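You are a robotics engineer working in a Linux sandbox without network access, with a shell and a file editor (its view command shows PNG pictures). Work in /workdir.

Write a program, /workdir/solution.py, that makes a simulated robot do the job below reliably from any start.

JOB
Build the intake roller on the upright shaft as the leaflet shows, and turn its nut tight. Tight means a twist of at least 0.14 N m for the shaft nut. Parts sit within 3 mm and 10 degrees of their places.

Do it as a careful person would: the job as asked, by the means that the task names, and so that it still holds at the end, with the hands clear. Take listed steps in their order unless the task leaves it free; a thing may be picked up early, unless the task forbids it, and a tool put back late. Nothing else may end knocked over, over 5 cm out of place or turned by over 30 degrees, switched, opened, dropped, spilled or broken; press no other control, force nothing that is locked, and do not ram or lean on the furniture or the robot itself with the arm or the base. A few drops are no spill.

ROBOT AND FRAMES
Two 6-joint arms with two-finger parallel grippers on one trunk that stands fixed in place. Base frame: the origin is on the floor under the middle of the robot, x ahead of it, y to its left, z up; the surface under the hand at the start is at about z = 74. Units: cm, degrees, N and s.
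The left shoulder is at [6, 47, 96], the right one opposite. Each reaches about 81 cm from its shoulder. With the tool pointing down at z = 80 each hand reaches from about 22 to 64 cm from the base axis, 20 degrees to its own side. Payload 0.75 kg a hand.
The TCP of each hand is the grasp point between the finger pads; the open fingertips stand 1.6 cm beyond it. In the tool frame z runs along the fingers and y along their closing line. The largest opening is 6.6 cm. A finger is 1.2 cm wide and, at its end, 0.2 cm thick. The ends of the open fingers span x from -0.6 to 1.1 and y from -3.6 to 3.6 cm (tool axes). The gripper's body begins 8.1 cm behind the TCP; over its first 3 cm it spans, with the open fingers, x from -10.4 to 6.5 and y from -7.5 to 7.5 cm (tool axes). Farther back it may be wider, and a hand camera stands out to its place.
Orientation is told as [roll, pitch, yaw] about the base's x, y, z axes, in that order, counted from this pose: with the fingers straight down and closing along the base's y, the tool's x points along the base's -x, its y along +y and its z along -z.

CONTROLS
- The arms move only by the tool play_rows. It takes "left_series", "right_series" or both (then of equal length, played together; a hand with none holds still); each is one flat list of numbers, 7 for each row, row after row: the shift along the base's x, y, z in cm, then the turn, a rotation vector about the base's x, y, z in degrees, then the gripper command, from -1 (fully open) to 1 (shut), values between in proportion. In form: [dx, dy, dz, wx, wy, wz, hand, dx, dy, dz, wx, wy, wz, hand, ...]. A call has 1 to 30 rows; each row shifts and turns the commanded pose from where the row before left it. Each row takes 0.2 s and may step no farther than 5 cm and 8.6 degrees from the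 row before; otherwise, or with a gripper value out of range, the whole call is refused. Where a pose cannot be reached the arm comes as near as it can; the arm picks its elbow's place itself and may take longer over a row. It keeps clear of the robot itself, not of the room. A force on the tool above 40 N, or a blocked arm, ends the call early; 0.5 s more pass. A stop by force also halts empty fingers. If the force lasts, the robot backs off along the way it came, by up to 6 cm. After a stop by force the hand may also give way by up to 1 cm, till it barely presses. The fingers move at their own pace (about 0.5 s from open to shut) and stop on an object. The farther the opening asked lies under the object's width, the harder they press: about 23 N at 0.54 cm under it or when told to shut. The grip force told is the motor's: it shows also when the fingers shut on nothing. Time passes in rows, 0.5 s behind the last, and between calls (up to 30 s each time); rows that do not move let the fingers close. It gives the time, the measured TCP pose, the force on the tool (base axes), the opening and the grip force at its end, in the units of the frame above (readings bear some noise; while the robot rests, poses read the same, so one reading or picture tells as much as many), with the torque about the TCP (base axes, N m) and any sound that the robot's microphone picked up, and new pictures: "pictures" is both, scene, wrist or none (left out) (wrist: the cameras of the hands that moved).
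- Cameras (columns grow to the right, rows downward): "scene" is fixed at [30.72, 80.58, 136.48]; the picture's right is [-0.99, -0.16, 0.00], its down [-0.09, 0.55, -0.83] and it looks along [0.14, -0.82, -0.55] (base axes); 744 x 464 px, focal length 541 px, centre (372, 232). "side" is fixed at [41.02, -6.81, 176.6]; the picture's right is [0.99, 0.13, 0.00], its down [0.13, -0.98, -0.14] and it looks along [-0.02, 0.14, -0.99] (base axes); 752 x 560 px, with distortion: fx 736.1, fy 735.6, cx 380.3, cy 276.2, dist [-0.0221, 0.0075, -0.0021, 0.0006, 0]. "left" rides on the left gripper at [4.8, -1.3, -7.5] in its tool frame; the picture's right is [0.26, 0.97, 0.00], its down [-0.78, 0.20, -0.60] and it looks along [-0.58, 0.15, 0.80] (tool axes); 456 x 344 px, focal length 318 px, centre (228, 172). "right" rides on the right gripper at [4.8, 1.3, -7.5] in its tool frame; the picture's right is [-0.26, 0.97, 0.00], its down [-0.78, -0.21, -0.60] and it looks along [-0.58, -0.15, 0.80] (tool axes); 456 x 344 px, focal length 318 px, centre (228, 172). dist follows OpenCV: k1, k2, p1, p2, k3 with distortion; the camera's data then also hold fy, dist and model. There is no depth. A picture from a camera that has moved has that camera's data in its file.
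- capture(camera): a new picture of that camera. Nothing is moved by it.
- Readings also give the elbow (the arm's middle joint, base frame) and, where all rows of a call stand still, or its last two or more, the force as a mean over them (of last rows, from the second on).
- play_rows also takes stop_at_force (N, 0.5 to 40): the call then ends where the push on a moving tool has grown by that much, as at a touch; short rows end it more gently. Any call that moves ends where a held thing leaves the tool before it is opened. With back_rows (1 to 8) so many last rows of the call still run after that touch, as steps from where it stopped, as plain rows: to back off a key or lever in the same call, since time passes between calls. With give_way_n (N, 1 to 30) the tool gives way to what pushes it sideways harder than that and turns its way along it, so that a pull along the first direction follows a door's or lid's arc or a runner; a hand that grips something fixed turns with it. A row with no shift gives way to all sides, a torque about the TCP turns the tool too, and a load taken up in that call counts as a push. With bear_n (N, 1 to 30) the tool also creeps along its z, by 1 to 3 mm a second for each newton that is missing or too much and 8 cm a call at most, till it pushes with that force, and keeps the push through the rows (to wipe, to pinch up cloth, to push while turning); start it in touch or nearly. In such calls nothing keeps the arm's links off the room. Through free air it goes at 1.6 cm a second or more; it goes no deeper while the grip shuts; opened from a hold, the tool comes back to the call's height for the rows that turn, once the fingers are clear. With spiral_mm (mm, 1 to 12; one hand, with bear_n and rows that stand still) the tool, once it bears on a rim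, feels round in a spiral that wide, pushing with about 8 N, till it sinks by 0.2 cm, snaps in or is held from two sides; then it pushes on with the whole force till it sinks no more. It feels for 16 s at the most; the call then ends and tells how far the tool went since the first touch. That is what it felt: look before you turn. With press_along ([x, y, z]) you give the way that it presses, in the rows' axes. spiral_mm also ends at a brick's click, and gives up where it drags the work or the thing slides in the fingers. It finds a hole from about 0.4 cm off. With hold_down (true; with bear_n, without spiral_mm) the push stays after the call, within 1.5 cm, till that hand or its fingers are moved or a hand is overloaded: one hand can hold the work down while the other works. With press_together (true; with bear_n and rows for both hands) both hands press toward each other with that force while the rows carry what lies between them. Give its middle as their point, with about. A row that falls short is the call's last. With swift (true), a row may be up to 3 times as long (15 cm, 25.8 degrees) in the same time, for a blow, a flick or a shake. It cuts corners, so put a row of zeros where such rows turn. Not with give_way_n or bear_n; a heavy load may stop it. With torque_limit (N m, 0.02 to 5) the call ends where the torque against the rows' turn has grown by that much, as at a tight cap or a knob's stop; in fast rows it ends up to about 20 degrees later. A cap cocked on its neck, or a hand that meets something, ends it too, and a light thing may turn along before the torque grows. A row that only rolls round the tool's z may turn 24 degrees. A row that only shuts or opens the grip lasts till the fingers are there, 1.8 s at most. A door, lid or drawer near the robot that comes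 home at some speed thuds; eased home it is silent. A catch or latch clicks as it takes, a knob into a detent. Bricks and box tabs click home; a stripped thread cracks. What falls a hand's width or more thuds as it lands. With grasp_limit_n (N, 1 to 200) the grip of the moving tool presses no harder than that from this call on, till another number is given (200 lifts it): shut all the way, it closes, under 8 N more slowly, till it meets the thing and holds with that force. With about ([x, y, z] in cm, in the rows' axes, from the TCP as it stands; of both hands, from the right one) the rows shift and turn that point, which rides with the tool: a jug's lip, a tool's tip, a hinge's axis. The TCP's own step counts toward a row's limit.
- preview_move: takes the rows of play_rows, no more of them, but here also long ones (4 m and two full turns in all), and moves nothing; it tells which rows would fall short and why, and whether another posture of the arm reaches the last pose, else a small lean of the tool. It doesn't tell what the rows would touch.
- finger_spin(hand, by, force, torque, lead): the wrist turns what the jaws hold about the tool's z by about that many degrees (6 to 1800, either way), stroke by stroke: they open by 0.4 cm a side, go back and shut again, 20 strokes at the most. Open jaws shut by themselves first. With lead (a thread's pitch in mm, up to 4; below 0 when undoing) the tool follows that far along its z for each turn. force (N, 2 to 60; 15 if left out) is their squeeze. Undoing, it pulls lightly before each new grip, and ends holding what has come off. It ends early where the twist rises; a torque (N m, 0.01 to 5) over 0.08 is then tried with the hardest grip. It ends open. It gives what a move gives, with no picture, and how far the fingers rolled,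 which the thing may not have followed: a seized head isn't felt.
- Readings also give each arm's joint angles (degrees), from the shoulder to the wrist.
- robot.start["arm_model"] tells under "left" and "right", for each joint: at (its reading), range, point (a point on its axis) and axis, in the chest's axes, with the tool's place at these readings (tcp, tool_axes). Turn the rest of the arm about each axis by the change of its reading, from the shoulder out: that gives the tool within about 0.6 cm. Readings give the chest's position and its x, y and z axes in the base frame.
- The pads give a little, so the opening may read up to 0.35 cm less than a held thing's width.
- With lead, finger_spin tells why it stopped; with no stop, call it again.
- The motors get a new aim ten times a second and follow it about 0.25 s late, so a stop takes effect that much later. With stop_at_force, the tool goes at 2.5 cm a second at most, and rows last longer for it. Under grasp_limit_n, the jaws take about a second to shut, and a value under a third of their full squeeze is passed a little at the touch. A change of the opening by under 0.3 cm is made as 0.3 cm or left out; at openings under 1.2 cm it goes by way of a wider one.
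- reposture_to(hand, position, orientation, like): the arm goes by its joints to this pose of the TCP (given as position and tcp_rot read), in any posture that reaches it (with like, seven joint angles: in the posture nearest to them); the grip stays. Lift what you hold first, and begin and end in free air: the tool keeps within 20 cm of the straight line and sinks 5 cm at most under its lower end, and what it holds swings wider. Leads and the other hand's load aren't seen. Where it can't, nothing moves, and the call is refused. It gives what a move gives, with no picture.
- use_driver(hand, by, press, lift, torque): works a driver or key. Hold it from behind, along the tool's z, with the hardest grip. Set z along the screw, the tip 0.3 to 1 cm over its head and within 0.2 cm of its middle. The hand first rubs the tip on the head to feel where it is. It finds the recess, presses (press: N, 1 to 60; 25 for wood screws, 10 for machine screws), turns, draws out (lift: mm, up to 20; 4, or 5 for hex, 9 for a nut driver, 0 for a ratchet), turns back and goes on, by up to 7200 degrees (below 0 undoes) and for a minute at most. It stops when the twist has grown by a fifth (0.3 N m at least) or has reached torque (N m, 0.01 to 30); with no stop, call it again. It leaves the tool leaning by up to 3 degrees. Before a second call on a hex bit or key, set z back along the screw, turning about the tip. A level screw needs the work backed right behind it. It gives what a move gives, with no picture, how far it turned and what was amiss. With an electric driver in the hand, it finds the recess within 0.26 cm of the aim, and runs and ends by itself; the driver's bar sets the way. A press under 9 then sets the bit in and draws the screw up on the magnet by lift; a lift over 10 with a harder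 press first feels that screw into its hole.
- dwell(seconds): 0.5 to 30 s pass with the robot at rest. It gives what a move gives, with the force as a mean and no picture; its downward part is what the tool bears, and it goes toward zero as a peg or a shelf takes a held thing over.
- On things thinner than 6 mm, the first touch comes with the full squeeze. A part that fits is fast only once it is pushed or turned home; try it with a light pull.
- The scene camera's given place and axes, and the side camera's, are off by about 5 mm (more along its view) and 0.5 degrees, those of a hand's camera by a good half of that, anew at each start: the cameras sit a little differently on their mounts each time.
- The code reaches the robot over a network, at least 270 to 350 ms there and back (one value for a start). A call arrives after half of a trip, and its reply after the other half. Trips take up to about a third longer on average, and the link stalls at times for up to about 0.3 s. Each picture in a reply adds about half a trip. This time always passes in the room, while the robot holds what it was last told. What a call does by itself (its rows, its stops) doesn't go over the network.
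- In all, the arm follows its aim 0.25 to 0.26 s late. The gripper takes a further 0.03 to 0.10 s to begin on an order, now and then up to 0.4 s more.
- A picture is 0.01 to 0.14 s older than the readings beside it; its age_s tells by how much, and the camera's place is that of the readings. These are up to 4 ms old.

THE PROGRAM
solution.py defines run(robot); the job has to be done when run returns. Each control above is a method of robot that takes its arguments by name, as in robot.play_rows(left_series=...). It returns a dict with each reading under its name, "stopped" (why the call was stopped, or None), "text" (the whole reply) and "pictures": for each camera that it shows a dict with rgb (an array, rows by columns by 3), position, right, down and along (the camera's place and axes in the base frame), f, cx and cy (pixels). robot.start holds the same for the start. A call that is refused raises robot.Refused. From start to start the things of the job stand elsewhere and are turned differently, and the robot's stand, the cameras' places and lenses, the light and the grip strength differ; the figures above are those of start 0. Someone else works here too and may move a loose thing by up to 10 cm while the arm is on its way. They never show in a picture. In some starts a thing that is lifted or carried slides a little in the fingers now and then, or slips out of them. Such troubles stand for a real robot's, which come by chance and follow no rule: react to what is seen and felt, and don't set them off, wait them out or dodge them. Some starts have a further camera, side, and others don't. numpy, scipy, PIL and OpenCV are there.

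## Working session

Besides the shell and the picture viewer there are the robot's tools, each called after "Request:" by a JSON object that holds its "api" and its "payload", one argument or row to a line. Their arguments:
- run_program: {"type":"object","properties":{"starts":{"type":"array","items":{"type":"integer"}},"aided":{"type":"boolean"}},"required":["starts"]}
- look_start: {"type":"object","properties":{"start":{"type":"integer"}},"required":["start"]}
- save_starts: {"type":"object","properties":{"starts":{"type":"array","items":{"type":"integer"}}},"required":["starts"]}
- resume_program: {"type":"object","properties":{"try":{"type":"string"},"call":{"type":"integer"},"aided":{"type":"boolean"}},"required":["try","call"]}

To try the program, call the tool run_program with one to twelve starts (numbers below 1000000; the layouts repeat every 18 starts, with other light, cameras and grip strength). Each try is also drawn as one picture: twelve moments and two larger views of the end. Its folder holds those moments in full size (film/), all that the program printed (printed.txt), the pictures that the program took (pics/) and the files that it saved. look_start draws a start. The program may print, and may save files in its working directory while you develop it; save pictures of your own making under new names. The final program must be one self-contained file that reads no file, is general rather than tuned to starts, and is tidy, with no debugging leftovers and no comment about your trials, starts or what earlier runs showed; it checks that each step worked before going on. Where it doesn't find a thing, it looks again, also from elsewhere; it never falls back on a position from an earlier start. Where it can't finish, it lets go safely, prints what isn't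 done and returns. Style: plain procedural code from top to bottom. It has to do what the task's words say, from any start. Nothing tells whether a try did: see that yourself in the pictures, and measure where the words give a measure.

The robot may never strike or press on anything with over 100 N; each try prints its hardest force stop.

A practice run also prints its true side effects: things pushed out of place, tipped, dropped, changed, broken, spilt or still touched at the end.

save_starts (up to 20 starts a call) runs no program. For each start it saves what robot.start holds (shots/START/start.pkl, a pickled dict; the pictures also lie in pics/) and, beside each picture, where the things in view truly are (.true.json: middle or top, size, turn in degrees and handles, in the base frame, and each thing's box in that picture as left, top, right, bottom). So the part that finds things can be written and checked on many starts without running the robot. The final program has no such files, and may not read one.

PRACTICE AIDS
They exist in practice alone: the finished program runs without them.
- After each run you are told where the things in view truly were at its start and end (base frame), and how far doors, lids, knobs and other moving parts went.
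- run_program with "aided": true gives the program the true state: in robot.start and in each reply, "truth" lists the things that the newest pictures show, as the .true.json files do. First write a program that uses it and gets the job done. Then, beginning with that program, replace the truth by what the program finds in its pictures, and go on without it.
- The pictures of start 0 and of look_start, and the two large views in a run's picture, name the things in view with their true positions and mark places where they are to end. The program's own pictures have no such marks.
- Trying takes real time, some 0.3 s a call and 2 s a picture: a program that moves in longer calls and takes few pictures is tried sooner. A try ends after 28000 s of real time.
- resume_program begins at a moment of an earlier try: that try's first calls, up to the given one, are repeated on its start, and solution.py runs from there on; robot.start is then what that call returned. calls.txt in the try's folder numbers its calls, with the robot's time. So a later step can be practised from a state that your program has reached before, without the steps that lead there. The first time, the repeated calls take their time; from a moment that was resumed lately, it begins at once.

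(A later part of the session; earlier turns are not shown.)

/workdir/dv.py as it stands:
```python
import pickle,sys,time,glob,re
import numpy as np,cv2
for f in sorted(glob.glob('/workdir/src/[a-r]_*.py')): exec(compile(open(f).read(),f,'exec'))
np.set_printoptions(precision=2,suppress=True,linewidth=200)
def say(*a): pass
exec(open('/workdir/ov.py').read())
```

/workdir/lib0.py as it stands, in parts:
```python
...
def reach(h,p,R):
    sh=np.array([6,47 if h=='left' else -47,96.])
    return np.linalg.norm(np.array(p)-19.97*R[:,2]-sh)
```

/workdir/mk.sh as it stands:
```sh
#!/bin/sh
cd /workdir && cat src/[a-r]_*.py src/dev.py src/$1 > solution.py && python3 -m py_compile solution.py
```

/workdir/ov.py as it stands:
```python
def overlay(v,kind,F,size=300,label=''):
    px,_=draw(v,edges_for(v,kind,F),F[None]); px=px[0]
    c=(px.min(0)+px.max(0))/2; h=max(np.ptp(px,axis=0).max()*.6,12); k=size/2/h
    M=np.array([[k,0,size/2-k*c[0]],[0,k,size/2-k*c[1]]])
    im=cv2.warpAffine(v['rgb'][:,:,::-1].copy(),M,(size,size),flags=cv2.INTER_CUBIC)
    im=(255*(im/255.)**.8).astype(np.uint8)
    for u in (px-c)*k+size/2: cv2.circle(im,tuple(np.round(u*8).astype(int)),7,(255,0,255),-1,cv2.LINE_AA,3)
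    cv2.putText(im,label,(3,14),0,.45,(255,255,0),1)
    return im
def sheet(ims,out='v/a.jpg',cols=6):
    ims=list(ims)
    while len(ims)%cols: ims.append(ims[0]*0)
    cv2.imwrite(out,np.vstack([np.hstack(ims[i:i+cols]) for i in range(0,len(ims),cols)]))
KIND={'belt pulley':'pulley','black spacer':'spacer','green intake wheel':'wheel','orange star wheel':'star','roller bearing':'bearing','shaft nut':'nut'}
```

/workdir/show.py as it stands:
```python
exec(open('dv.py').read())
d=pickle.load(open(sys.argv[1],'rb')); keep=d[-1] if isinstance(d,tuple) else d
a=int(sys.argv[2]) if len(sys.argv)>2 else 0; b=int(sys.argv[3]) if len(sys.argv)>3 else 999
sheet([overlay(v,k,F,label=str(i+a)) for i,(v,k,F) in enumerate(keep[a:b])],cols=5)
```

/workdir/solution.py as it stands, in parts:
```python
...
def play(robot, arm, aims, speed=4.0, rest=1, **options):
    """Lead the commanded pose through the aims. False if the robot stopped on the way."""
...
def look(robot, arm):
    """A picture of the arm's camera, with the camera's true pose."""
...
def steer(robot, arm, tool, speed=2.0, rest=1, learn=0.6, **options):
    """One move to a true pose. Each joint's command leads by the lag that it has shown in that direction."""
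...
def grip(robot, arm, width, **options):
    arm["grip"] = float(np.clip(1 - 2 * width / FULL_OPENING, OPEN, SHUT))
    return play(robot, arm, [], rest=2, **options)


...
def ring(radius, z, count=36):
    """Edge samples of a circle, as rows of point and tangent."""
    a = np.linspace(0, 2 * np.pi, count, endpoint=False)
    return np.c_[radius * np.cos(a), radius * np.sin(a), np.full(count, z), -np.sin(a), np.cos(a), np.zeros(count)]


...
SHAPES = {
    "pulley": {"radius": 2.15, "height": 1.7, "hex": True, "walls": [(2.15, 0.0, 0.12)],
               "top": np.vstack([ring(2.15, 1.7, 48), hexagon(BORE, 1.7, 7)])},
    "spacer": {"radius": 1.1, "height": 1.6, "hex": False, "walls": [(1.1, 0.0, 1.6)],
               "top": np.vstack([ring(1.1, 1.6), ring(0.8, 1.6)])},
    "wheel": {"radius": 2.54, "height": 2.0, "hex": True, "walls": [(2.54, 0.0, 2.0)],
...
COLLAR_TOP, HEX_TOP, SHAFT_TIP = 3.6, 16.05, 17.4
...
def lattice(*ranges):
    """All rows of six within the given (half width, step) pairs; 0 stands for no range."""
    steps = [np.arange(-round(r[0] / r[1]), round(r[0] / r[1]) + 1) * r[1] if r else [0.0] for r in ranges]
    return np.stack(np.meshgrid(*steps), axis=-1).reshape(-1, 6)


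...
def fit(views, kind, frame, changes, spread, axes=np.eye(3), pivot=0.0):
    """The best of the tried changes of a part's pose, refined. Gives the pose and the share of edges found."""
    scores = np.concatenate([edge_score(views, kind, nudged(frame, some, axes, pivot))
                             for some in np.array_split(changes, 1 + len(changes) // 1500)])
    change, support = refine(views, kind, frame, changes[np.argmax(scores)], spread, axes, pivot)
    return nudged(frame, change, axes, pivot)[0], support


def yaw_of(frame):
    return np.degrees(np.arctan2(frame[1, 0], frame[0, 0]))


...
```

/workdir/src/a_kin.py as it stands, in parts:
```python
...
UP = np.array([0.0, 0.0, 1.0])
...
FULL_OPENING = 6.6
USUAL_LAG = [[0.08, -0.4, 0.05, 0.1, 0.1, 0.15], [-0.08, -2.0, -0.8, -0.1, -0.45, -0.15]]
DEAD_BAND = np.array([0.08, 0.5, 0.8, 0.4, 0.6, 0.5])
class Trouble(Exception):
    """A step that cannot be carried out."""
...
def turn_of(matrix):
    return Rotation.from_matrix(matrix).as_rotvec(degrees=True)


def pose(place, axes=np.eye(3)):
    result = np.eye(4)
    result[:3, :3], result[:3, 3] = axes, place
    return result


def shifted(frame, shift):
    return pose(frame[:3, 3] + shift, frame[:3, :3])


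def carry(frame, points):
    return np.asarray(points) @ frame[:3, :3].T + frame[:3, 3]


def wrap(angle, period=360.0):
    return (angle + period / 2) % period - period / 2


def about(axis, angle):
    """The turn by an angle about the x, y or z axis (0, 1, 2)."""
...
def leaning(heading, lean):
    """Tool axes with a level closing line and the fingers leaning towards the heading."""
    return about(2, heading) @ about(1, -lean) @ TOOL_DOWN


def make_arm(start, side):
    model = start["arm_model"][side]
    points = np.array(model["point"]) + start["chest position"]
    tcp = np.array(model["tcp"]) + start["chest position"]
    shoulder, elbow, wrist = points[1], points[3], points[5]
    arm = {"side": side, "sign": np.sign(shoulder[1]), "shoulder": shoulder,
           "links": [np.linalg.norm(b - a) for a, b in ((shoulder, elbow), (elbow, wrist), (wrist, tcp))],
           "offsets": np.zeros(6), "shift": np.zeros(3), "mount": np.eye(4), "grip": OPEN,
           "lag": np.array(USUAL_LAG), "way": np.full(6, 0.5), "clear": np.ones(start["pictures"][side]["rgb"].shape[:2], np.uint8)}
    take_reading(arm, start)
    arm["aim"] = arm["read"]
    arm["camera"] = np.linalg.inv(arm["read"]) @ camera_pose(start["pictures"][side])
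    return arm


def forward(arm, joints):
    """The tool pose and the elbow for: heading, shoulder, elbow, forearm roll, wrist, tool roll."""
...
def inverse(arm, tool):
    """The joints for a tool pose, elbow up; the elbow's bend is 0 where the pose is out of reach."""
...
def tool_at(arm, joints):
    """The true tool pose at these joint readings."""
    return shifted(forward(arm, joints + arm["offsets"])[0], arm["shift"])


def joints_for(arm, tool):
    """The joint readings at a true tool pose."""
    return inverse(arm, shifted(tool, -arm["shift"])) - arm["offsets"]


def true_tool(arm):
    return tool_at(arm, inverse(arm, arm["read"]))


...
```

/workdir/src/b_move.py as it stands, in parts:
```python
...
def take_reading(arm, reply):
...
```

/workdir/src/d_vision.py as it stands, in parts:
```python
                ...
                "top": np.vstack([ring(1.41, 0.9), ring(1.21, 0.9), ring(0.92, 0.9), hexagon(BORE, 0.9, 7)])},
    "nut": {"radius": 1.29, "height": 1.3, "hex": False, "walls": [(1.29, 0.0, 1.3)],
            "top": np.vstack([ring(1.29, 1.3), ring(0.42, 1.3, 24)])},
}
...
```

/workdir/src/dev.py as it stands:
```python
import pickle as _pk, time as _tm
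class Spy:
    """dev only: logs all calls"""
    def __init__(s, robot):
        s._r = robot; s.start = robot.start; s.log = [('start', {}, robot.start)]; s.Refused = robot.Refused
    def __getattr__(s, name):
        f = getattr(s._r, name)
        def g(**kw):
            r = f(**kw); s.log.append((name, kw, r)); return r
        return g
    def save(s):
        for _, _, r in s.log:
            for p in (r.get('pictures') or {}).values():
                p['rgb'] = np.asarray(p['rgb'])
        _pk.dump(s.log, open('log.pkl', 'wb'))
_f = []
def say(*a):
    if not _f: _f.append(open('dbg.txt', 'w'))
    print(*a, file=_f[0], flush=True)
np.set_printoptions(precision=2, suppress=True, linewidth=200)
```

```bash
cd /workdir
cat > src/e_plan.py <<'E'
# ---------------------------------------------------------------- keeping clear
# Boxes (x, x, y, y, z, z) in the tool's frame; a finger's are counted outwards from its pad.

BODY = [(-3.4, 2.8, -7.5, 7.5, -12, -8.1), (-3, 3, -3, 3, -22, -12), (-10.6, -5.5, -2.4, 2.4, -13, -8),
        (-6, -2, -2, 2, -13.5, -10), (3.7, 6.6, -2.6, 2.6, -10, -6.8)]
FINGER = [(-2.5, 2.5, 0, 4, -8.1, -5.5), (-2.3, 2.6, 0, 2.5, -5.5, -2), (-1.2, 1.7, 0, 1.2, -2, 0.6),
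          (-0.6, 1.1, 0, 0.4, 0.6, 1.6)]
DECK_EDGE, DECK_TOP = 15.0, 83.3
LEAFLET_SLOPE, LEAFLET_HEIGHT = 0.55, 27.0
JOINT_RANGE = np.array([[-170, -20, 29, -150, 20, -168], [170, 105, 150, 150, 120, 168]])


def hand_boxes(width):
    one = np.array(FINGER) + np.array([0, 0, 1, 1, 0, 0]) * width / 2
    other = one[:, [0, 1, 3, 2, 4, 5]] * [1, 1, -1, -1, 1, 1]
    return np.vstack([BODY, one[:2], other[:2], one[2:], other[2:]]).reshape(-1, 3, 2)


def obstacles(scene, leave=None):
    """Balls (x, y, z, radius) that fill the shaft with its stack, the loose parts and the deck's edge."""
    x, y, z = scene["shaft"][:3, 3]
    balls = [[(x, y, z + h, 0.75) for h in np.arange(SHAFT_TIP - 0.7, 0, -0.7)],
             [(DECK_EDGE - 0.5, k, DECK_TOP - 0.5, 0.6) for k in np.arange(-60, 60, 1.5)],
             [(x + i, y + j, z + 0.3, 0.6) for i in np.linspace(-3.6, 3.6, 6) for j in np.linspace(-3.6, 3.6, 6)]]
    for part in scene["loose"] + scene["stack"]:
        if part is not leave:
            shape = SHAPES[part["kind"]]
            rim = carry(part["frame"], ring(shape["radius"] - 0.4, shape["height"] - 0.4, 14)[:, :3])
            balls.append(np.c_[rim, np.full(len(rim), 0.5)])
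    return np.vstack(balls)


def in_reach(joints):
    return bool(np.all((joints >= JOINT_RANGE[0]) & (joints <= JOINT_RANGE[1])))


def clearance(arm, scene, joints, boxes, balls):
    """The least gap between hand or forearm and the surroundings; the fingertips may come near the table."""
    tool, elbow = forward(arm, joints + arm["offsets"])
    tool = shifted(tool, arm["shift"])
    local = carry(np.linalg.inv(tool), balls[:, :3])
    near = np.linalg.norm(local - [0, 0, -8], axis=1) < 20
    beyond = abs(local[near, None] - boxes.mean(axis=2)) - np.ptp(boxes, axis=2) / 2
    gaps = np.linalg.norm(np.maximum(beyond, 0), axis=2) - balls[near, 3:]
    forearm = np.linspace(elbow, tool[:3, 3] - arm["links"][2] * tool[:3, 2], 12)
    corners = carry(tool, np.stack([boxes[:, range(3), list(k)] for k in np.ndindex(2, 2, 2)], axis=1))
    heights = corners[..., 2] - scene["table"]
    board = (scene["back"] + LEAFLET_SLOPE * heights - corners[..., 0]) / np.hypot(1, LEAFLET_SLOPE)
    return min(gaps.min(initial=9), np.linalg.norm(forearm - balls[0, :3], axis=1).min() - 5,
               heights[:len(BODY) + 4].min(), heights.min() + 2, np.maximum(board, heights - LEAFLET_HEIGHT).min())


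def joint_path(arm, stations, step=3.0):
    """Joint readings along straight lines between the stations, at most a step or 7 degrees apart."""
    path = []
    for a, b in zip(stations, stations[1:]):
        tools = np.array([forward(arm, q)[0] for q in np.linspace(a, b, 5)])
        length = np.linalg.norm(np.diff(tools[:, :3, 3], axis=0), axis=1).max() * 4
        angle = np.linalg.norm(turn_of(tools[1:, :3, :3] @ tools[:-1, :3, :3].transpose(0, 2, 1)), axis=1).max() * 4
        path += list(np.linspace(a, b, 2 + int(max(length / step, angle / 7)))[1:])
    return path


def find_route(arm, scene, start, goal, boxes, leave=None):
    """A clear path between two joint readings: straight, or by way of points higher up. None if there is none."""
    balls = obstacles(scene, leave)
    ends = [clearance(arm, scene, joints, boxes, balls) for joints in (start, goal)]
    top = scene["table"] + SHAFT_TIP + 7
    detours = []
    for joints in (start, goal):
        tool = tool_at(arm, joints)
        rise = max(top - tool[2, 3], 1.0)
        shifts = [rise * UP] + [rise * UP + far * about(2, way)[:, 0] for far in (5, 10) for way in range(0, 360, 45)]
        detours.append([q for q in (joints_for(arm, shifted(tool, shift)) for shift in shifts) if in_reach(q)])

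    def clear(stations):
        path = joint_path(arm, stations, 1.5)
        for joints in path:
            wanted = min([2.5] + [gap - 0.1 + 0.1 * np.linalg.norm(joints - end)
                                  for gap, end in zip(ends, (start, goal))])
            if clearance(arm, scene, joints, boxes, balls) < wanted:
                return False
        return True

    if clear([start, goal]):
        return [start, goal]
    out = next((q for q in detours[0] if clear([start, q])), None)
    back = next((q for q in detours[1] if clear([q, goal])), None)
    for vias in ([out], [back], [out, back], [out, joints_for(arm, home(arm)), back]):
        if all(via is not None for via in vias) and clear([start, *vias, goal]):
            return [start, *vias, goal]
    return None


def home(arm):
    return pose([24, 38 * arm["sign"], 106], leaning(0, 0))


def own_boxes(arm):
    """The hand's boxes, and one for the part that it holds."""
    boxes = hand_boxes(arm["width"])
    if arm["load"] is None:
        return boxes
    shape = SHAPES[arm["load"]["kind"]]
    rims = carry(arm["load"]["held"], np.vstack([ring(shape["radius"], z, 12)[:, :3] for z in (0, shape["height"])]))
    return np.concatenate([boxes, [np.c_[rims.min(axis=0), rims.max(axis=0)]]])


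def travel(robot, arm, scene, tool):
    """Go to a true pose by a clear path."""
    stations = find_route(arm, scene, inverse(arm, arm["read"]), joints_for(arm, tool), own_boxes(arm))
    if stations is None:
        raise Trouble("no clear path for the %s arm" % arm["side"])
    say('travel', len(stations), tool[:3, 3])
    arm["way"] = np.clip(0.5 + (stations[-1] - stations[-2]) / DEAD_BAND, 0, 1)
    lead = arm["way"] * arm["lag"][0] + (1 - arm["way"]) * arm["lag"][1]
    path = joint_path(arm, stations)
    if not play(robot, arm, [forward(arm, joints + lead)[0] for joints in path], rest=0):
        raise Trouble("the %s arm was stopped on its way" % arm["side"])


# ---------------------------------------------------------------- choosing grasps

def grasp_pose(frame, kind, heading, lean):
    """The tool's pose with the fingertips round a part, just above its underside."""
    axes = leaning(heading, lean)
    c, s = np.cos(np.radians(lean)), abs(np.sin(np.radians(lean)))
    middle = max(SHAPES[kind]["height"] / 2, 0.6)
    return pose(frame[:3, 3] + middle * UP - (0.3 + 1.6 * c + 0.7 * s - middle) / c * axes[:, 2], axes)


def opening_for(kind):
    return min(2 * SHAPES[kind]["radius"] + 1.8, FULL_OPENING)


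def rating(arm, scene, tool, rises, boxes, balls):
    """How good a pose is, raised by each of the rises: roomy and well within reach. None if it won't do."""
    all_joints = [joints_for(arm, shifted(tool, rise * UP)) for rise in rises]
    if not all(in_reach(joints) for joints in all_joints):
        return None
    gap = min(clearance(arm, scene, joints, boxes, balls) for joints in all_joints)
    if gap < 0.6:
        return None
    joints = all_joints[-1]
    return min(gap, 2.0) + min(joints[2], 42) / 12 + min(joints[4], 45) / 30 - abs(joints[5]) / 150


def grasps(arm, scene, part, leans):
    """The usable (rating, heading, lean) for a loose part, the best first."""
    kind, frame = part["kind"], part["frame"]
    boxes, balls = hand_boxes(opening_for(kind)), obstacles(scene, part)
    headings = yaw_of(frame) + 30 + np.arange(0, 360, 60 if kind == "star" else 15)
    found = [(rating(arm, scene, grasp_pose(frame, kind, heading, lean), (0, 4), boxes, balls), heading, lean)
             for heading in headings for lean in leans]
    return sorted([(rate - abs(lean) / 20, heading, lean) for rate, heading, lean in found if rate is not None])[::-1]


def best_yaw(arm, scene, kind, held):
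    """The (rating, yaw) at which a part, held so, goes onto the shaft best. None if it can't be taken there."""
    boxes, balls = hand_boxes(2 * SHAPES[kind]["radius"]), obstacles(scene)
    yaws = yaw_of(scene["shaft"]) + np.arange(0, 360, 60 if SHAPES[kind]["hex"] else 15)
    found = [(rating(arm, scene, on_shaft(scene, SHAFT_TIP + 1, yaw) @ np.linalg.inv(held), (0, 1.5), boxes, balls), yaw)
             for yaw in yaws]
    return max([(rate, yaw) for rate, yaw in found if rate is not None], default=None)


def on_shaft(scene, height, yaw=0.0):
    return pose(scene["shaft"][:3, 3] + height * UP, about(2, yaw))


def direct_grasp(arm, scene, part, leans):
    """The best (rating, heading, lean) with which the arm can both pick a part up and put it on the shaft."""
    found = []
    options = grasps(arm, scene, part, leans)
    for lean in leans:
        for rate, heading, _ in [option for option in options if option[2] == lean][:4]:
            held = np.linalg.inv(grasp_pose(part["frame"], part["kind"], heading, lean)) @ part["frame"]
            placing = best_yaw(arm, scene, part["kind"], held)
            if placing is not None:
                found.append((rate + placing[0], heading, lean))
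    return max(found, default=None)


def relay(arms, builder, scene, part, leans):
    """An arm, a grasp and a free place on the table from which the builder can take the part to the shaft."""
    middle = scene["shaft"][:3, 3]
    others = [other["frame"][:3, 3] for other in scene["loose"] if other is not part]
    places = [np.array([x, middle[1] + y, scene["table"]]) for x in np.arange(26, middle[0] + 6, 3)
              for y in np.arange(-21, 22, 3)]
    places = [p for p in places if np.linalg.norm(p - middle) > 11 and all(np.linalg.norm(p - o) > 7 for o in others)]
    places.sort(key=lambda p: np.linalg.norm(p - part["frame"][:3, 3]) + 2 * max(np.hypot(*(p - builder["shoulder"])[:2]), 52))
    options = sorted([(*option, k) for k, arm in enumerate(arms)
                      for option in grasps(arm, scene, part, range(0, 36, 5))[:1]])[::-1]
    for _, heading, lean, k in options:
        for place in places[:25]:
            there = {"kind": part["kind"], "frame": pose(place, part["frame"][:3, :3])}
            moved = dict(scene, loose=[other for other in scene["loose"] if other is not part])
            setting = grasps(arms[k], moved, there, [lean])
            if setting and direct_grasp(builder, moved, there, leans):
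                return arms[k], heading, lean, grasp_pose(there["frame"], part["kind"], setting[0][1], lean)
    raise Trouble("the %s cannot be reached" % part["kind"])


E
cat > src/f_steps.py <<'E'
# ---------------------------------------------------------------- picking up and putting on

def watch_pose(tool):
    """A pose near a grasp from which the camera has the whole part in view."""
    return tool @ pose([2.0, 0, -5.0])


def see_load(robot, arm, reach=0.3):
    """Measure how the part sits in the hand. False if it is not there."""
    load, view = arm["load"], look(robot, arm)
    view["clear"] = np.ones_like(view["clear"])
    shape = SHAPES[load["kind"]]
    tries = lattice((reach, 0.06), 0, (reach, 0.1), 0, (6, 6), 0)
    frame, support = fit([view], load["kind"], view["tool"] @ load["held"], tries, [0.5, 0.15, 0.5, 2, 6, 8],
                         view["tool"][:3, :3], shape["height"] / 2)
    held = np.linalg.inv(view["tool"]) @ frame
    say('load', held[:3, 3], 'moved', held[:3, 3] - load['held'][:3, 3], turn_of(held[:3, :3] @ load['held'][:3, :3].T), round(support, 2), arm['width']); KEEP.append((view, load['kind'], frame))
    load["held"] = held
    return support > 0.5


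def pick(robot, arm, scene, part, heading, lean):
    kind = part["kind"]
    arm["grip"] = 1 - 2 * opening_for(kind) / FULL_OPENING
    travel(robot, arm, scene, shifted(grasp_pose(part["frame"], kind, heading, lean), 4 * UP))
    view = look(robot, arm)
    turns = (30, 6) if SHAPES[kind]["hex"] else 0
    frame, support = fit([view], kind, part["frame"], lattice((0.8, 0.08), (0.8, 0.08), 0, 0, 0, turns), [2, 2, 0.1, 0, 0, 100])
    say('pick', kind, heading, lean, frame[:3, 3] - part['frame'][:3, 3], round(support, 2)); KEEP.append((view, kind, frame))
    part["frame"] = frame
    if kind == "star":
        heading += wrap(yaw_of(frame) + 30 - heading, 60)
    tool = grasp_pose(frame, kind, heading, lean)
    for rise in (3.0, 2.2, 1.2, 0.5, 0):
        steer(robot, arm, shifted(tool, rise * UP))
    held = np.linalg.inv(true_tool(arm)) @ frame
    grip(robot, arm, 0, grasp_limit_n=15)
    scene["loose"] = [other for other in scene["loose"] if other is not part]
    arm["load"] = {"kind": kind, "held": shifted(held, [0, -held[1, 3], 0])}
    steer(robot, arm, shifted(tool, 4 * UP))
    see_load(robot, arm)


def set_down(robot, arm, scene, tool):
    travel(robot, arm, scene, shifted(tool, 4 * UP))
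    load = arm["load"]
    tool = shifted(tool, (scene["table"] + 0.03 - (tool @ load["held"])[2, 3]) * UP)
    for rise in (2.5, 1.2, 0.5, 0):
        steer(robot, arm, shifted(tool, rise * UP))
    frame = true_tool(arm) @ load["held"]
    grip(robot, arm, opening_for(load["kind"]))
    arm["load"] = None
    scene["loose"].append({"kind": load["kind"], "frame": pose([*frame[:2, 3], scene["table"]], about(2, yaw_of(frame)))})
    steer(robot, arm, shifted(tool, 4 * UP))


def stack_top(scene):
    return COLLAR_TOP + sum(SHAPES[part["kind"]]["height"] for part in scene["stack"])


def put_on(robot, arm, scene):
    load = arm["load"]
    kind = load["kind"]
    yaw = best_yaw(arm, scene, kind, load["held"])[1]

    def tool_for(height):
        return on_shaft(scene, height, yaw) @ np.linalg.inv(load["held"])

    travel(robot, arm, scene, tool_for(SHAFT_TIP + 2.5))
    see_load(robot, arm)
    for rise in (1.8, 1.2, 0.6, 0.1, -0.4, -0.9):
        steer(robot, arm, tool_for(SHAFT_TIP + rise))
    boxes, balls = hand_boxes(9)[:len(BODY)], obstacles(dict(scene, stack=[]))
    height = SHAFT_TIP - 0.9
    while height > stack_top(scene) + 0.1:
        lower = max(height - (0.5 if height > HEX_TOP - 1 else 1.5), stack_top(scene) + 0.05)
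        if clearance(arm, scene, joints_for(arm, tool_for(lower)), boxes, balls) < 0.7:
            break
        height = lower
        steer(robot, arm, tool_for(height), learn=0)
    say('release', height, stack_top(scene))
    grip(robot, arm, opening_for(kind))
    arm["load"] = None
    scene["stack"].append({"kind": kind, "frame": on_shaft(scene, stack_top(scene), yaw)})
    for h in np.arange(height, SHAFT_TIP + 1, 3)[1:].tolist() + [SHAFT_TIP + 1.5]:
        steer(robot, arm, tool_for(h), learn=0, rest=0, speed=3)
    KEEP.append((look(robot, arm), kind, scene['stack'][-1]['frame']))


def fetch(robot, arms, builder, scene, kind, leans):
    for _ in range(2):
        parts = [part for part in scene["loose"] if part["kind"] == kind]
        plans = [(plan, k) for k, plan in enumerate(direct_grasp(builder, scene, part, leans) for part in parts) if plan]
        if plans:
            (_, heading, lean), k = max(plans)
            pick(robot, builder, scene, parts[k], heading, lean)
            return
        arm, heading, lean, tool = relay(arms, builder, scene, parts[0], leans)
        say('relay', arm['side'], tool[:3, 3])
        if arm is not builder:
            travel(robot, builder, scene, home(builder))
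        pick(robot, arm, scene, parts[0], heading, lean)
        set_down(robot, arm, scene, tool)
        if arm is not builder:
            travel(robot, arm, scene, home(arm))


E
python3 - <<'E'
s=open('/workdir/src/a_kin.py').read()
s=s.replace('"way": np.full(6, 0.5),','"way": np.full(6, 0.5), "load": None,')
open('/workdir/src/a_kin.py','w').write(s)
s=open('/workdir/src/dev.py').read()
s+='''KEEP = []
def checkpoint(robot, name, state):
    base = _BASE[0]
    say('CHECKPOINT', name, base + len(robot.log) - 1)
    _pk.dump(state, open('ck_%s.pkl' % name, 'wb'))
_BASE = [0]
def finish(robot):
    for v, _, _ in KEEP: v.pop('slopes', None)
    _pk.dump(KEEP, open('keep.pkl', 'wb')); robot.save()
'''
open('/workdir/src/dev.py','w').write(s)
s=open('/workdir/dv.py').read()
s=s.replace("def say(*a): pass","def say(*a): pass\nKEEP=[]")
open('/workdir/dv.py','w').write(s)
E
cat > t10.py <<'E'
exec(open('dv.py').read())
import json
def layout(s):
    T={}
    for f in glob.glob(f'shots/{s}/pics/*.true.json'):
        d=json.load(open(f)); items=d if isinstance(d,list) else d.get('things',d)
        for t in items: T[(t['name'],tuple(np.round(t.get('centre',t.get('top')),1)))]=t
    sh=[c for n,c in T if n=='roller shaft'][0]
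    return {'table':74.,'shaft':pose([*sh[:2],74],about(2,-30)),'back':sh[0]+18.5,'stack':[],'loose':[{'kind':KIND[n],'frame':pose([*c[:2],74],about(2,t['yaw']))} for (n,c),t in T.items() if n in KIND]}
if __name__=='__main__':
  for s in map(int,sys.argv[1:]):
    st=pickle.load(open(f'shots/{s}/start.pkl','rb')); arms=[make_arm(st,x) for x in ('left','right')]
    sc=layout(s); b=min(arms,key=lambda a:np.linalg.norm((a['shoulder']-sc['shaft'][:3,3])[:2])); out=[]; t0=time.time()
    for p in sc['loose']:
        r=direct_grasp(b,sc,p,range(0,31,5))
        if r: out.append('%s:%d/%d'%(p['kind'][:2],wrap(r[1]),r[2]))
        else:
            try: a,h,l,t=relay(arms,b,sc,p,range(0,31,5)); out.append('%s:R%s%d(%d,%d)'%(p['kind'][:2],a['side'][0],l,*t[:2,3]))
            except Trouble: out.append(p['kind']+':XXXX')
    print(s,b['side'][0],' '.join(out),'%.0fs'%(time.time()-t0))
E
python3 t10.py $(seq 0 17)
```

```text
0 l pu:17/10 sp:-93/10 wh:-39/10 sp:-82/10 st:Rr0(32,2) sp:54/10 wh:-45/25 be:-48/30 nu:-102/10 1s
1 r pu:Rl0(26,4) sp:120/5 wh:38/5 sp:-180/15 st:47/5 sp:77/30 wh:46/5 be:42/0 nu:107/25 1s
2 r pu:Rl0(26,7) sp:36/5 wh:Rl0(29,7) sp:68/5 st:58/5 sp:45/5 wh:82/25 be:-166/10 nu:48/15 1s
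3 l pu:-68/0 sp:-32/0 wh:-48/20 sp:-28/10 st:Rr20(34,9) sp:-10/0 wh:-16/0 be:-62/20 nu:Rr0(26,-5) 2s
4 r pu:22/20 sp:28/20 wh:48/25 sp:Rl35(40,-13) st:-26/20 sp:Rl0(26,1) wh:86/20 be:124/20 nu:1/20 1s
5 l pu:-56/30 sp:-28/25 wh:-129/30 sp:-72/25 st:Rr0(29,0) sp:39/25 wh:-117/25 be:-85/25 nu:Rr20(29,0) 1s
6 r pu:60/30 sp:Rl0(35,4) wh:105/20 sp:Rl0(26,4) st:-22/20 sp:Rl10(26,-7) wh:Rl10(34,4) be:54/25 nu:28/20 1s
7 r pu:-1/5 sp:Rl0(26,10) wh:Rl15(34,9) sp:116/30 st:61/5 sp:108/20 wh:38/30 be:36/5 nu:20/5 1s
8 r pu:55/10 sp:36/20 wh:Rl0(32,-1) sp:51/10 st:90/30 sp:38/10 wh:52/15 be:34/10 nu:55/10 1s
9 r pu:44/0 sp:41/15 wh:9/0 sp:22/0 st:-13/15 sp:61/0 wh:Rl20(40,-3) be:57/0 nu:51/0 2s
10 l pu:-37/30 sp:-103/0 wh:-36/0 sp:-174/15 st:-70/0 sp:26/0 wh:-37/20 be:-72/30 nut:XXXX 1s
11 r pu:-57/10 sp:67/10 wh:Rl15(34,-3) sp:41/20 st:52/10 sp:36/10 wh:Rl0(29,-1) be:53/10 nu:15/10 1s
12 l pu:-46/10 sp:Rr15(28,-1) wh:-21/5 sp:7/10 st:-45/5 sp:-10/10 wh:-151/10 be:-10/10 nu:-55/30 1s
13 r pu:83/15 sp:70/10 wh:Rl0(29,7) sp:Rl0(26,7) st:49/10 sp:Rl0(26,7) wh:72/30 be:49/10 nu:89/30 1s
14 l pu:Rr5(31,1) sp:-27/10 wh:-41/5 sp:-34/10 st:Rr35(31,2) sp:-51/10 wh:-50/5 be:-57/30 nu:-58/15 1s
15 l pu:23/20 sp:47/20 wh:-106/20 sp:-63/15 st:-95/15 sp:-66/15 wh:-39/30 be:-24/30 nu:-50/15 1s
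16 r pu:-22/20 sp:Rl0(32,-1) wh:57/30 sp:-22/20 st:Rl25(31,0) sp:76/20 wh:72/20 be:30/25 nu:41/20 1s
17 r pu:147/10 sp:Rr35(47,-22) wh:Rl25(34,-9) sp:66/10 st:24/20 sp:68/30 wh:67/10 be:18/30 nu:27/10 1s
```

```bash
cd /workdir && cat > src/t_e4.py <<'E'
KIND={'belt pulley':'pulley','black spacer':'spacer','green intake wheel':'wheel','orange star wheel':'star','roller bearing':'bearing','shaft nut':'nut'}
def run(robot):
    robot = Spy(robot); _BASE[0] = 44
    arms, views, table, spots = _pk.load(open('/workdir/st12.pkl', 'rb'))
    for a in arms: take_reading(a, robot.start); a['way'] = np.full(6, .5); a['load'] = None; a['lag'] = np.array(USUAL_LAG)
    shaft = _pk.load(open('/workdir/runs/009_start12/e1.pkl', 'rb'))[2]
    truth = _pk.load(open('/workdir/runs/007_start12/log.pkl', 'rb'))[0][2]['truth']
    scene = {'table': table, 'shaft': shaft, 'back': 46 + 18.5, 'stack': [],
             'loose': [{'kind': KIND[t['name']], 'frame': pose([t['centre'][0] - .4, t['centre'][1] - .4, table], about(2, t['yaw']))} for t in truth if t['name'] in KIND]}
    arm = arms[0]
    try:
        for k, kind in enumerate('pulley spacer wheel spacer star spacer wheel bearing'.split()):
            fetch(robot, arms, arm, scene, kind, range(0, 31, 5))
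            put_on(robot, arm, scene)
            checkpoint(robot, str(k), (arms, scene))
        fetch(robot, arms, arm, scene, 'nut', [5])
        checkpoint(robot, 'nut', (arms, scene))
    finally:
        finish(robot)
E
./mk.sh t_e4.py
```

```text
(no output)
```

Request:
{"api": "resume_program", "payload": {
  "try": "007_start12",
  "call": 44
}}

```text
start 12: the program ran to its end; ended at 498 s after 278 calls; force stops 0; side effects: ir nut is still touched; picture: runs/012_start12/film.png
truly, at the start (base frame, cm): belt pulley middle [35.7, 1.3, 74.8], turned -31.0 degrees; black spacer middle [57.8, -14.0, 74.8], turned -94.0 degrees; green intake wheel middle [42.0, 29.5, 75.0], turned -66.0 degrees; black spacer middle [55.8, 20.8, 74.8], turned 97.0 degrees; orange star wheel middle [30.9, 11.8, 74.7], turned -75.0 degrees; black spacer middle [50.6, 18.9, 74.8], turned -70.0 degrees; green intake wheel middle [29.0, 34.6, 75.0], turned 164.0 degrees; roller bearing middle [43.5, 18.2, 74.4], turned 5.0 degrees; shaft nut middle [39.0, -12.4, 74.7], turned 5.0 degrees; roller shaft middle [46.0, 8.0, 83.0], turned -90.0 degrees; output carrier middle [39.5, 46.0, 75.8], turned -50.0 degrees; cover nut middle [32.0, 50.0, 74.8], turned -90.0 degrees; worn wheel middle [43.0, -32.0, 75.7], turned -90.0 degrees; output bearing middle [40.0, 54.5, 74.5], turned -90.0 degrees
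truly, at the end (base frame, cm): belt pulley middle [46.0, 8.0, 78.4], turned -30.0 degrees; black spacer middle [46.0, 8.0, 86.6], turned -47.0 degrees; green intake wheel middle [46.0, 8.0, 81.9], turned -91.0 degrees; black spacer middle [46.0, 8.0, 83.7], turned 95.0 degrees; orange star wheel middle [46.0, 8.0, 85.2], turned -90.0 degrees; black spacer middle [46.0, 8.0, 80.1], turned -105.0 degrees; green intake wheel middle [46.0, 8.0, 88.4], turned -91.0 degrees; roller bearing middle [46.0, 8.0, 89.9], turned -31.0 degrees; shaft nut middle [32.0, 1.9, 78.4], turned 17.0 degrees; roller shaft middle [46.0, 8.0, 83.0], turned -90.0 degrees; axle nut middle [47.0, -47.0, 82.4], turned -90.0 degrees; worn wheel middle [43.0, -32.0, 75.7], turned -90.0 degrees; red fork leg middle [47.0, -49.2, 81.2], turned -89.0 degrees; new wheel middle [47.0, -47.0, 78.9], turned -90.0 degrees; roller leaflet middle [72.2, 9.6, 87.3], turned -87.0 degrees
```

```bash
cd /workdir && grep -v steer runs/012_start12/dbg.txt | grep -v travel | cut -c1-160; python3 show.py runs/012_start12/keep.pkl 0 20
```

```text
pick pulley 299.0 10 [-0.04 -0.03 -0.09] 0.96
load [-0.15 -0.04  1.87] moved [ 0.08 -0.04  0.09] [-0.24 -0.86  1.56] 0.82 4.01
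load [-0.16 -0.05  1.87] moved [-0.02 -0.01  0.01] [-0.03 -0.6  -0.4 ] 0.85 4.01
release 9.0 3.6
CHECKPOINT 0 75
pick spacer -10.0 10 [ 0.15 -0.13 -0.06] 0.96
load [ 0.37 -0.05  1.99] moved [-0.04 -0.05 -0.08] [-0.13  0.06  0.38] 0.87 2.11
load [ 0.41 -0.04  2.2 ] moved [0.04 0.01 0.21] [-0.33 -0.34  0.95] 0.85 2.11
release 9.0 5.3
CHECKPOINT 1 106
pick wheel -21.0 10 [ 0.22 -0.11  0.04] 0.82
load [ 0.24 -0.06  1.98] moved [-0.02 -0.06  0.01] [-0.02 -0.49  0.4 ] 0.78 5.0
load [ 0.27 -0.06  2.05] moved [ 0.02 -0.    0.07] [ 0.37 -0.03  2.66] 0.78 4.98
release 9.0 6.9
CHECKPOINT 2 137
pick spacer 322.0 10 [ 0.19 -0.27 -0.05] 0.94
load [ 0.06 -0.04  1.77] moved [-0.09 -0.04 -0.14] [-0.52 -0.09  1.48] 0.91 2.12
load [ 0.06 -0.04  1.81] moved [-0.01  0.    0.03] [-0.2  -0.18  0.55] 0.92 2.12
release 9.0 8.9
CHECKPOINT 3 168
pick star -45.0 10 [-0.05  0.02  0.06] 0.75
load [ 0.33 -0.08  1.93] moved [ 0.12 -0.08 -0.02] [-0.08 -0.32  0.59] 0.74 5.7
load [ 0.32 -0.08  1.95] moved [-0.01 -0.    0.02] [-0.06 -0.12  0.  ] 0.74 5.7
release 10.55 10.5
CHECKPOINT 4 197
relay right [31.82  1.18 76.13]
pick spacer 26.0 15 [-0.28 -0.24 -0.15] 0.91
load [ 0.28 -0.    2.01] moved [-0.13 -0.   -0.16] [-0.06  1.02  0.28] 0.78 2.11
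pick spacer 297.74564985539155 10 [-0.06  0.03 -0.1 ] 0.92
load [ 0.   -0.04  1.82] moved [ 0.11 -0.04  0.03] [-0.32  0.4   0.88] 0.91 2.11
load [-0.01 -0.04  1.84] moved [-0.01  0.    0.02] [-0.15  0.39  0.43] 0.85 2.11
release 12.0 11.9
CHECKPOINT 5 244
pick wheel 209.0 10 [0.29 0.1  0.05] 0.86
load [ 0.28 -0.07  1.88] moved [ 0.18 -0.07 -0.1 ] [0.08 0.17 0.18] 0.78 5.0
load [ 0.3  -0.06  1.98] moved [0.02 0.01 0.1 ] [-0.08 -0.19  1.94] 0.75 5.0
release 13.55 13.5
CHECKPOINT 6 270
pick bearing 335.0 10 [ 0.09 -0.09  0.05] 0.92
load [ 0.04 -0.06  2.06] moved [-0.09 -0.06  0.11] [ 0.1  -1.84  0.39] 0.81 2.74
load [ 0.15 -0.09  1.92] moved [ 0.1  -0.03 -0.14] [-0.06  1.53 -1.54] 0.81 2.74
release 15.55 15.5
CHECKPOINT 7 293
relay right [32.    1.45 76.01]
pick nut 50.0 0 [-0.28 -0.13 -0.04] 0.67
load [-0.16  0.    1.92] moved [0.   0.   0.15] [-0.23 -2.37 -0.09] 0.58 2.48
pick nut 290.7249853152594 5 [-0.02 -0.   -0.01] 0.75
load [0.08 0.01 2.17] moved [-0.06  0.01  0.28] [-0.63 -3.63  0.59] 0.57 2.5
CHECKPOINT nut 322
```

View /workdir/v/a.jpg

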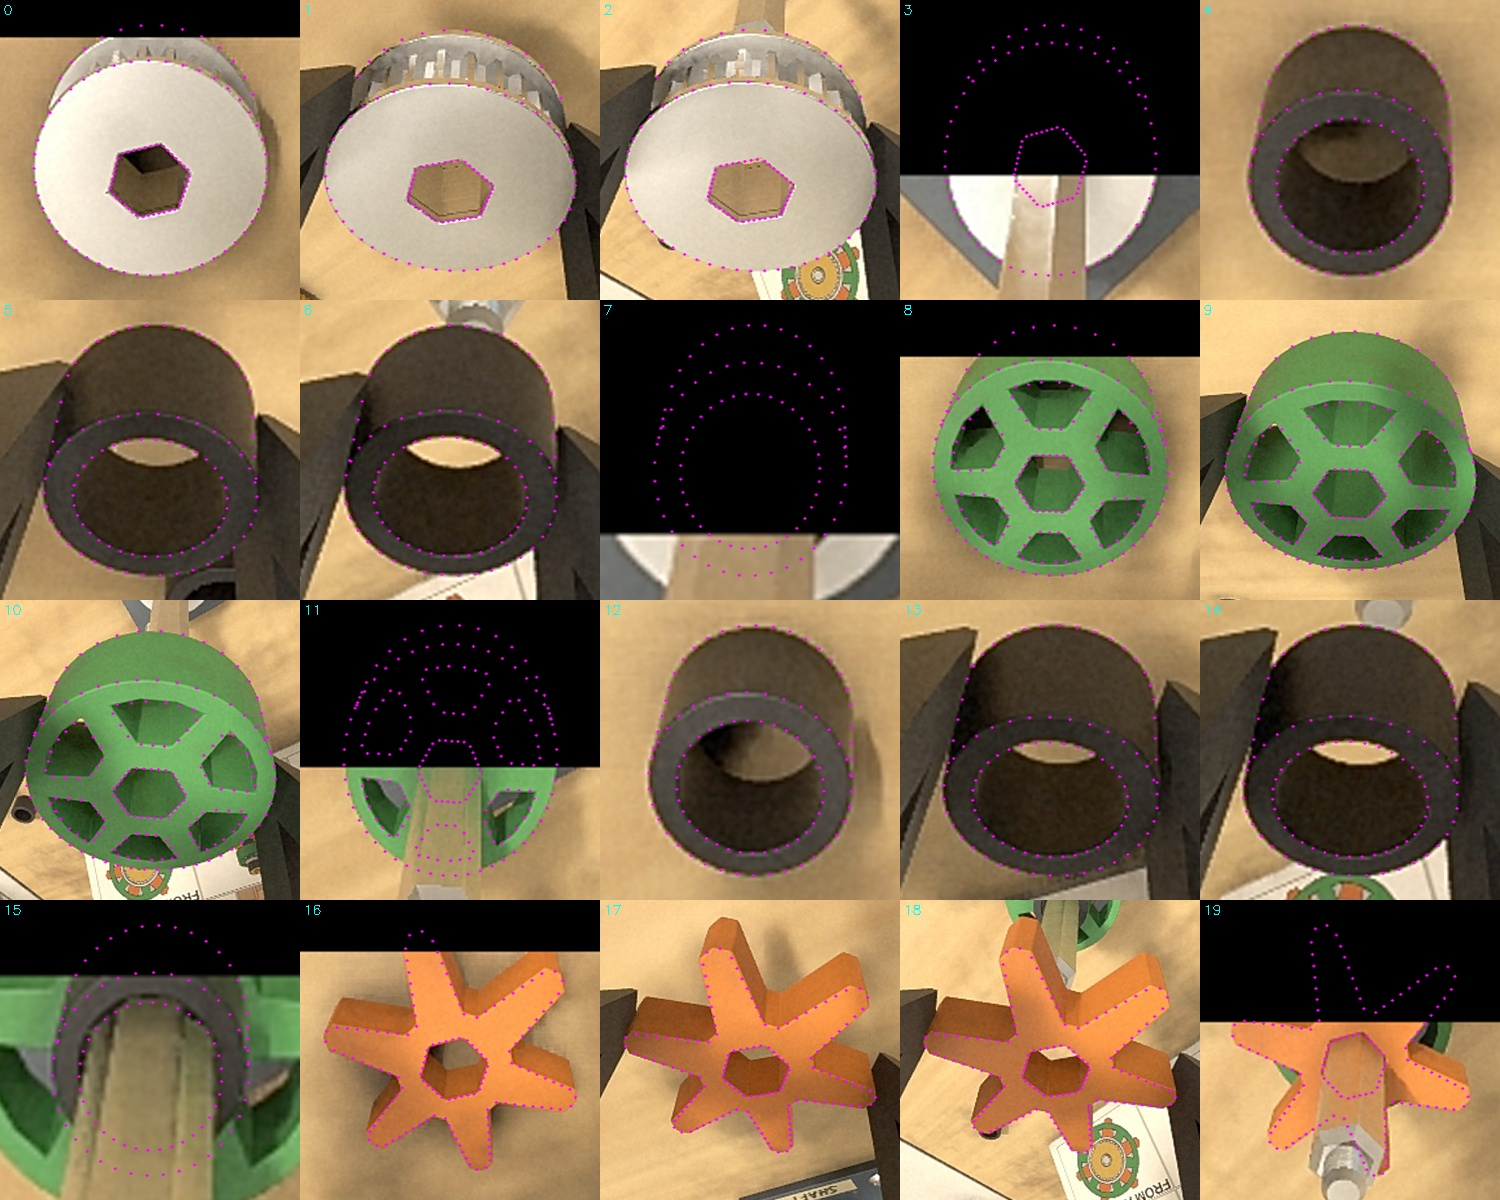

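```bash
cd /workdir && cat > t11.py <<'E'
exec(open('dv.py').read())
keep=pickle.load(open('runs/012_start12/keep.pkl','rb'))
k=[x for x in keep if x[1] in('nut','bearing')]
sheet([overlay(v,kk,F,size=380) for v,kk,F in k],cols=4)
E
python3 t11.py
```

```text
(no output)
```

View /workdir/v/a.jpg

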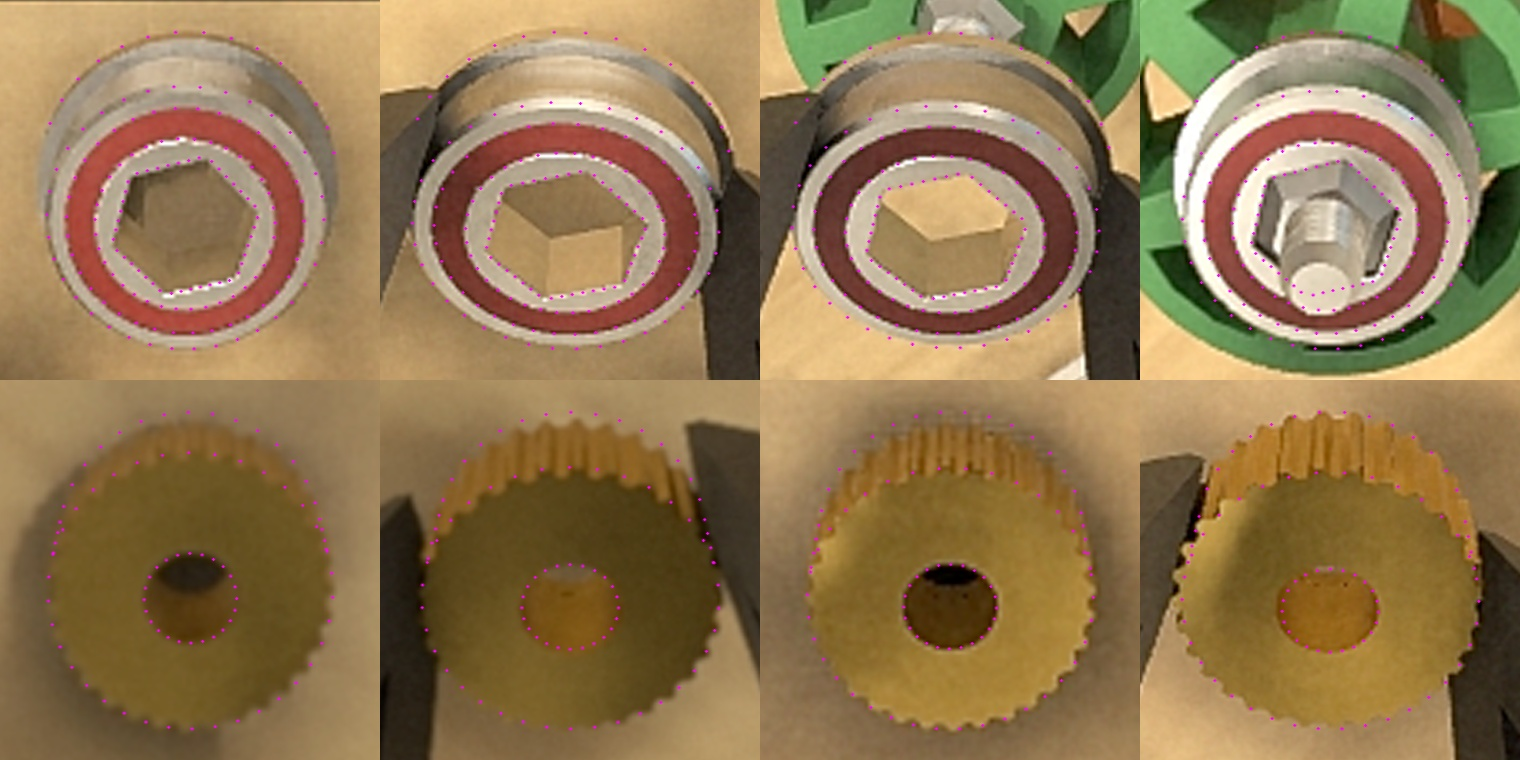

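```bash
cd /workdir
sed -i 's|"nut": {"radius": 1.29, "height": 1.3, "hex": False, "walls": \[(1.29, 0.0, 1.3)\],|"nut": {"radius": 1.28, "height": 1.3, "hex": False, "walls": [(1.27, 0.3, 1.3)],|; s|ring(1.29, 1.3), ring(0.42, 1.3, 24)|ring(1.27, 1.3, 48), ring(0.415, 1.3, 24)|' src/d_vision.py
cat > src/t_e5.py <<'E'
def run(robot):
    robot = Spy(robot); _BASE[0] = 322
    arms, scene = _pk.load(open('/workdir/runs/012_start12/ck_nut.pkl', 'rb'))
    arm = arms[0]; load = arm['load']
    try:
        load['held'] = pose([.14, 0, 1.89], about(1, 3.63) @ load['held'][:3, :3])
        see_load(robot, arm)
        yaw = best_yaw(arm, scene, 'nut', load['held'])[1] + 45
        def tool_for(h, y=0): return on_shaft(scene, h, yaw + y) @ np.linalg.inv(load['held'])
        travel(robot, arm, scene, tool_for(SHAFT_TIP + 2))
        see_load(robot, arm)
        for rise in (1.5, 1, .5, .1):
            steer(robot, arm, tool_for(SHAFT_TIP + rise))
        checkpoint(robot, 'above', (arms, scene, yaw))
        for rise in (-.2, -.5, -.8, -1.1):
            say(rise)
            steer(robot, arm, tool_for(SHAFT_TIP + rise), learn=0, rest=2)
        say(robot.log[-1][2]['text'][:400])
        see_load(robot, arm)
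        for y in (-30, -60, -90):
            steer(robot, arm, tool_for(SHAFT_TIP - .8, y), learn=0, rest=2); say(arm['moment'], [l for l in robot.log[-1][2]['text'].split('\n') if ':' not in l or 'sound' in l])
        grip(robot, arm, 4)
        see_load(robot, arm)
    finally:
        finish(robot)
E
./mk.sh t_e5.py
```

```text
(no output)
```

Request:
{"api": "resume_program", "payload": {
  "try": "012_start12",
  "call": 322
}}

```text
start 12: the program ran to its end; ended at 525 s after 17 calls; force stops 0; side effects: none; picture: runs/013_start12/film.png
truly, at the start (base frame, cm): belt pulley middle [35.7, 1.3, 74.8], turned -31.0 degrees; black spacer middle [57.8, -14.0, 74.8], turned -94.0 degrees; green intake wheel middle [42.0, 29.5, 75.0], turned -66.0 degrees; black spacer middle [55.8, 20.8, 74.8], turned 97.0 degrees; orange star wheel middle [30.9, 11.8, 74.7], turned -75.0 degrees; black spacer middle [50.6, 18.9, 74.8], turned -70.0 degrees; green intake wheel middle [29.0, 34.6, 75.0], turned 164.0 degrees; roller bearing middle [43.5, 18.2, 74.4], turned 5.0 degrees; shaft nut middle [39.0, -12.4, 74.7], turned 5.0 degrees; roller shaft middle [46.0, 8.0, 83.0], turned -90.0 degrees; output carrier middle [39.5, 46.0, 75.8], turned -50.0 degrees; cover nut middle [32.0, 50.0, 74.8], turned -90.0 degrees; worn wheel middle [43.0, -32.0, 75.7], turned -90.0 degrees; output bearing middle [40.0, 54.5, 74.5], turned -90.0 degrees
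truly, at the end (base frame, cm): belt pulley middle [46.0, 8.0, 78.4], turned -33.0 degrees; black spacer middle [46.0, 8.0, 86.6], turned -47.0 degrees; green intake wheel middle [46.0, 8.0, 81.9], turned -94.0 degrees; black spacer middle [46.0, 8.0, 83.7], turned 83.0 degrees; orange star wheel middle [46.0, 8.0, 85.2], turned -93.0 degrees; black spacer middle [46.0, 8.0, 80.1], turned -107.0 degrees; green intake wheel middle [46.0, 8.0, 88.4], turned -93.0 degrees; roller bearing middle [46.0, 8.0, 89.9], turned -36.0 degrees; shaft nut middle [46.0, 8.0, 91.9], turned -1.0 degrees; roller shaft middle [46.0, 8.0, 83.0], turned -93.0 degrees; roller leaflet middle [72.2, 9.6, 87.3], turned -87.0 degrees; axle nut middle [47.0, -47.0, 82.4], turned -90.0 degrees; red fork leg middle [47.0, -49.2, 81.2], turned -89.0 degrees; worn wheel middle [43.0, -32.0, 75.7], turned -90.0 degrees; new wheel middle [47.0, -47.0, 78.9], turned -90.0 degrees; output carrier middle [39.5, 46.0, 75.8], turned -50.0 degrees
```

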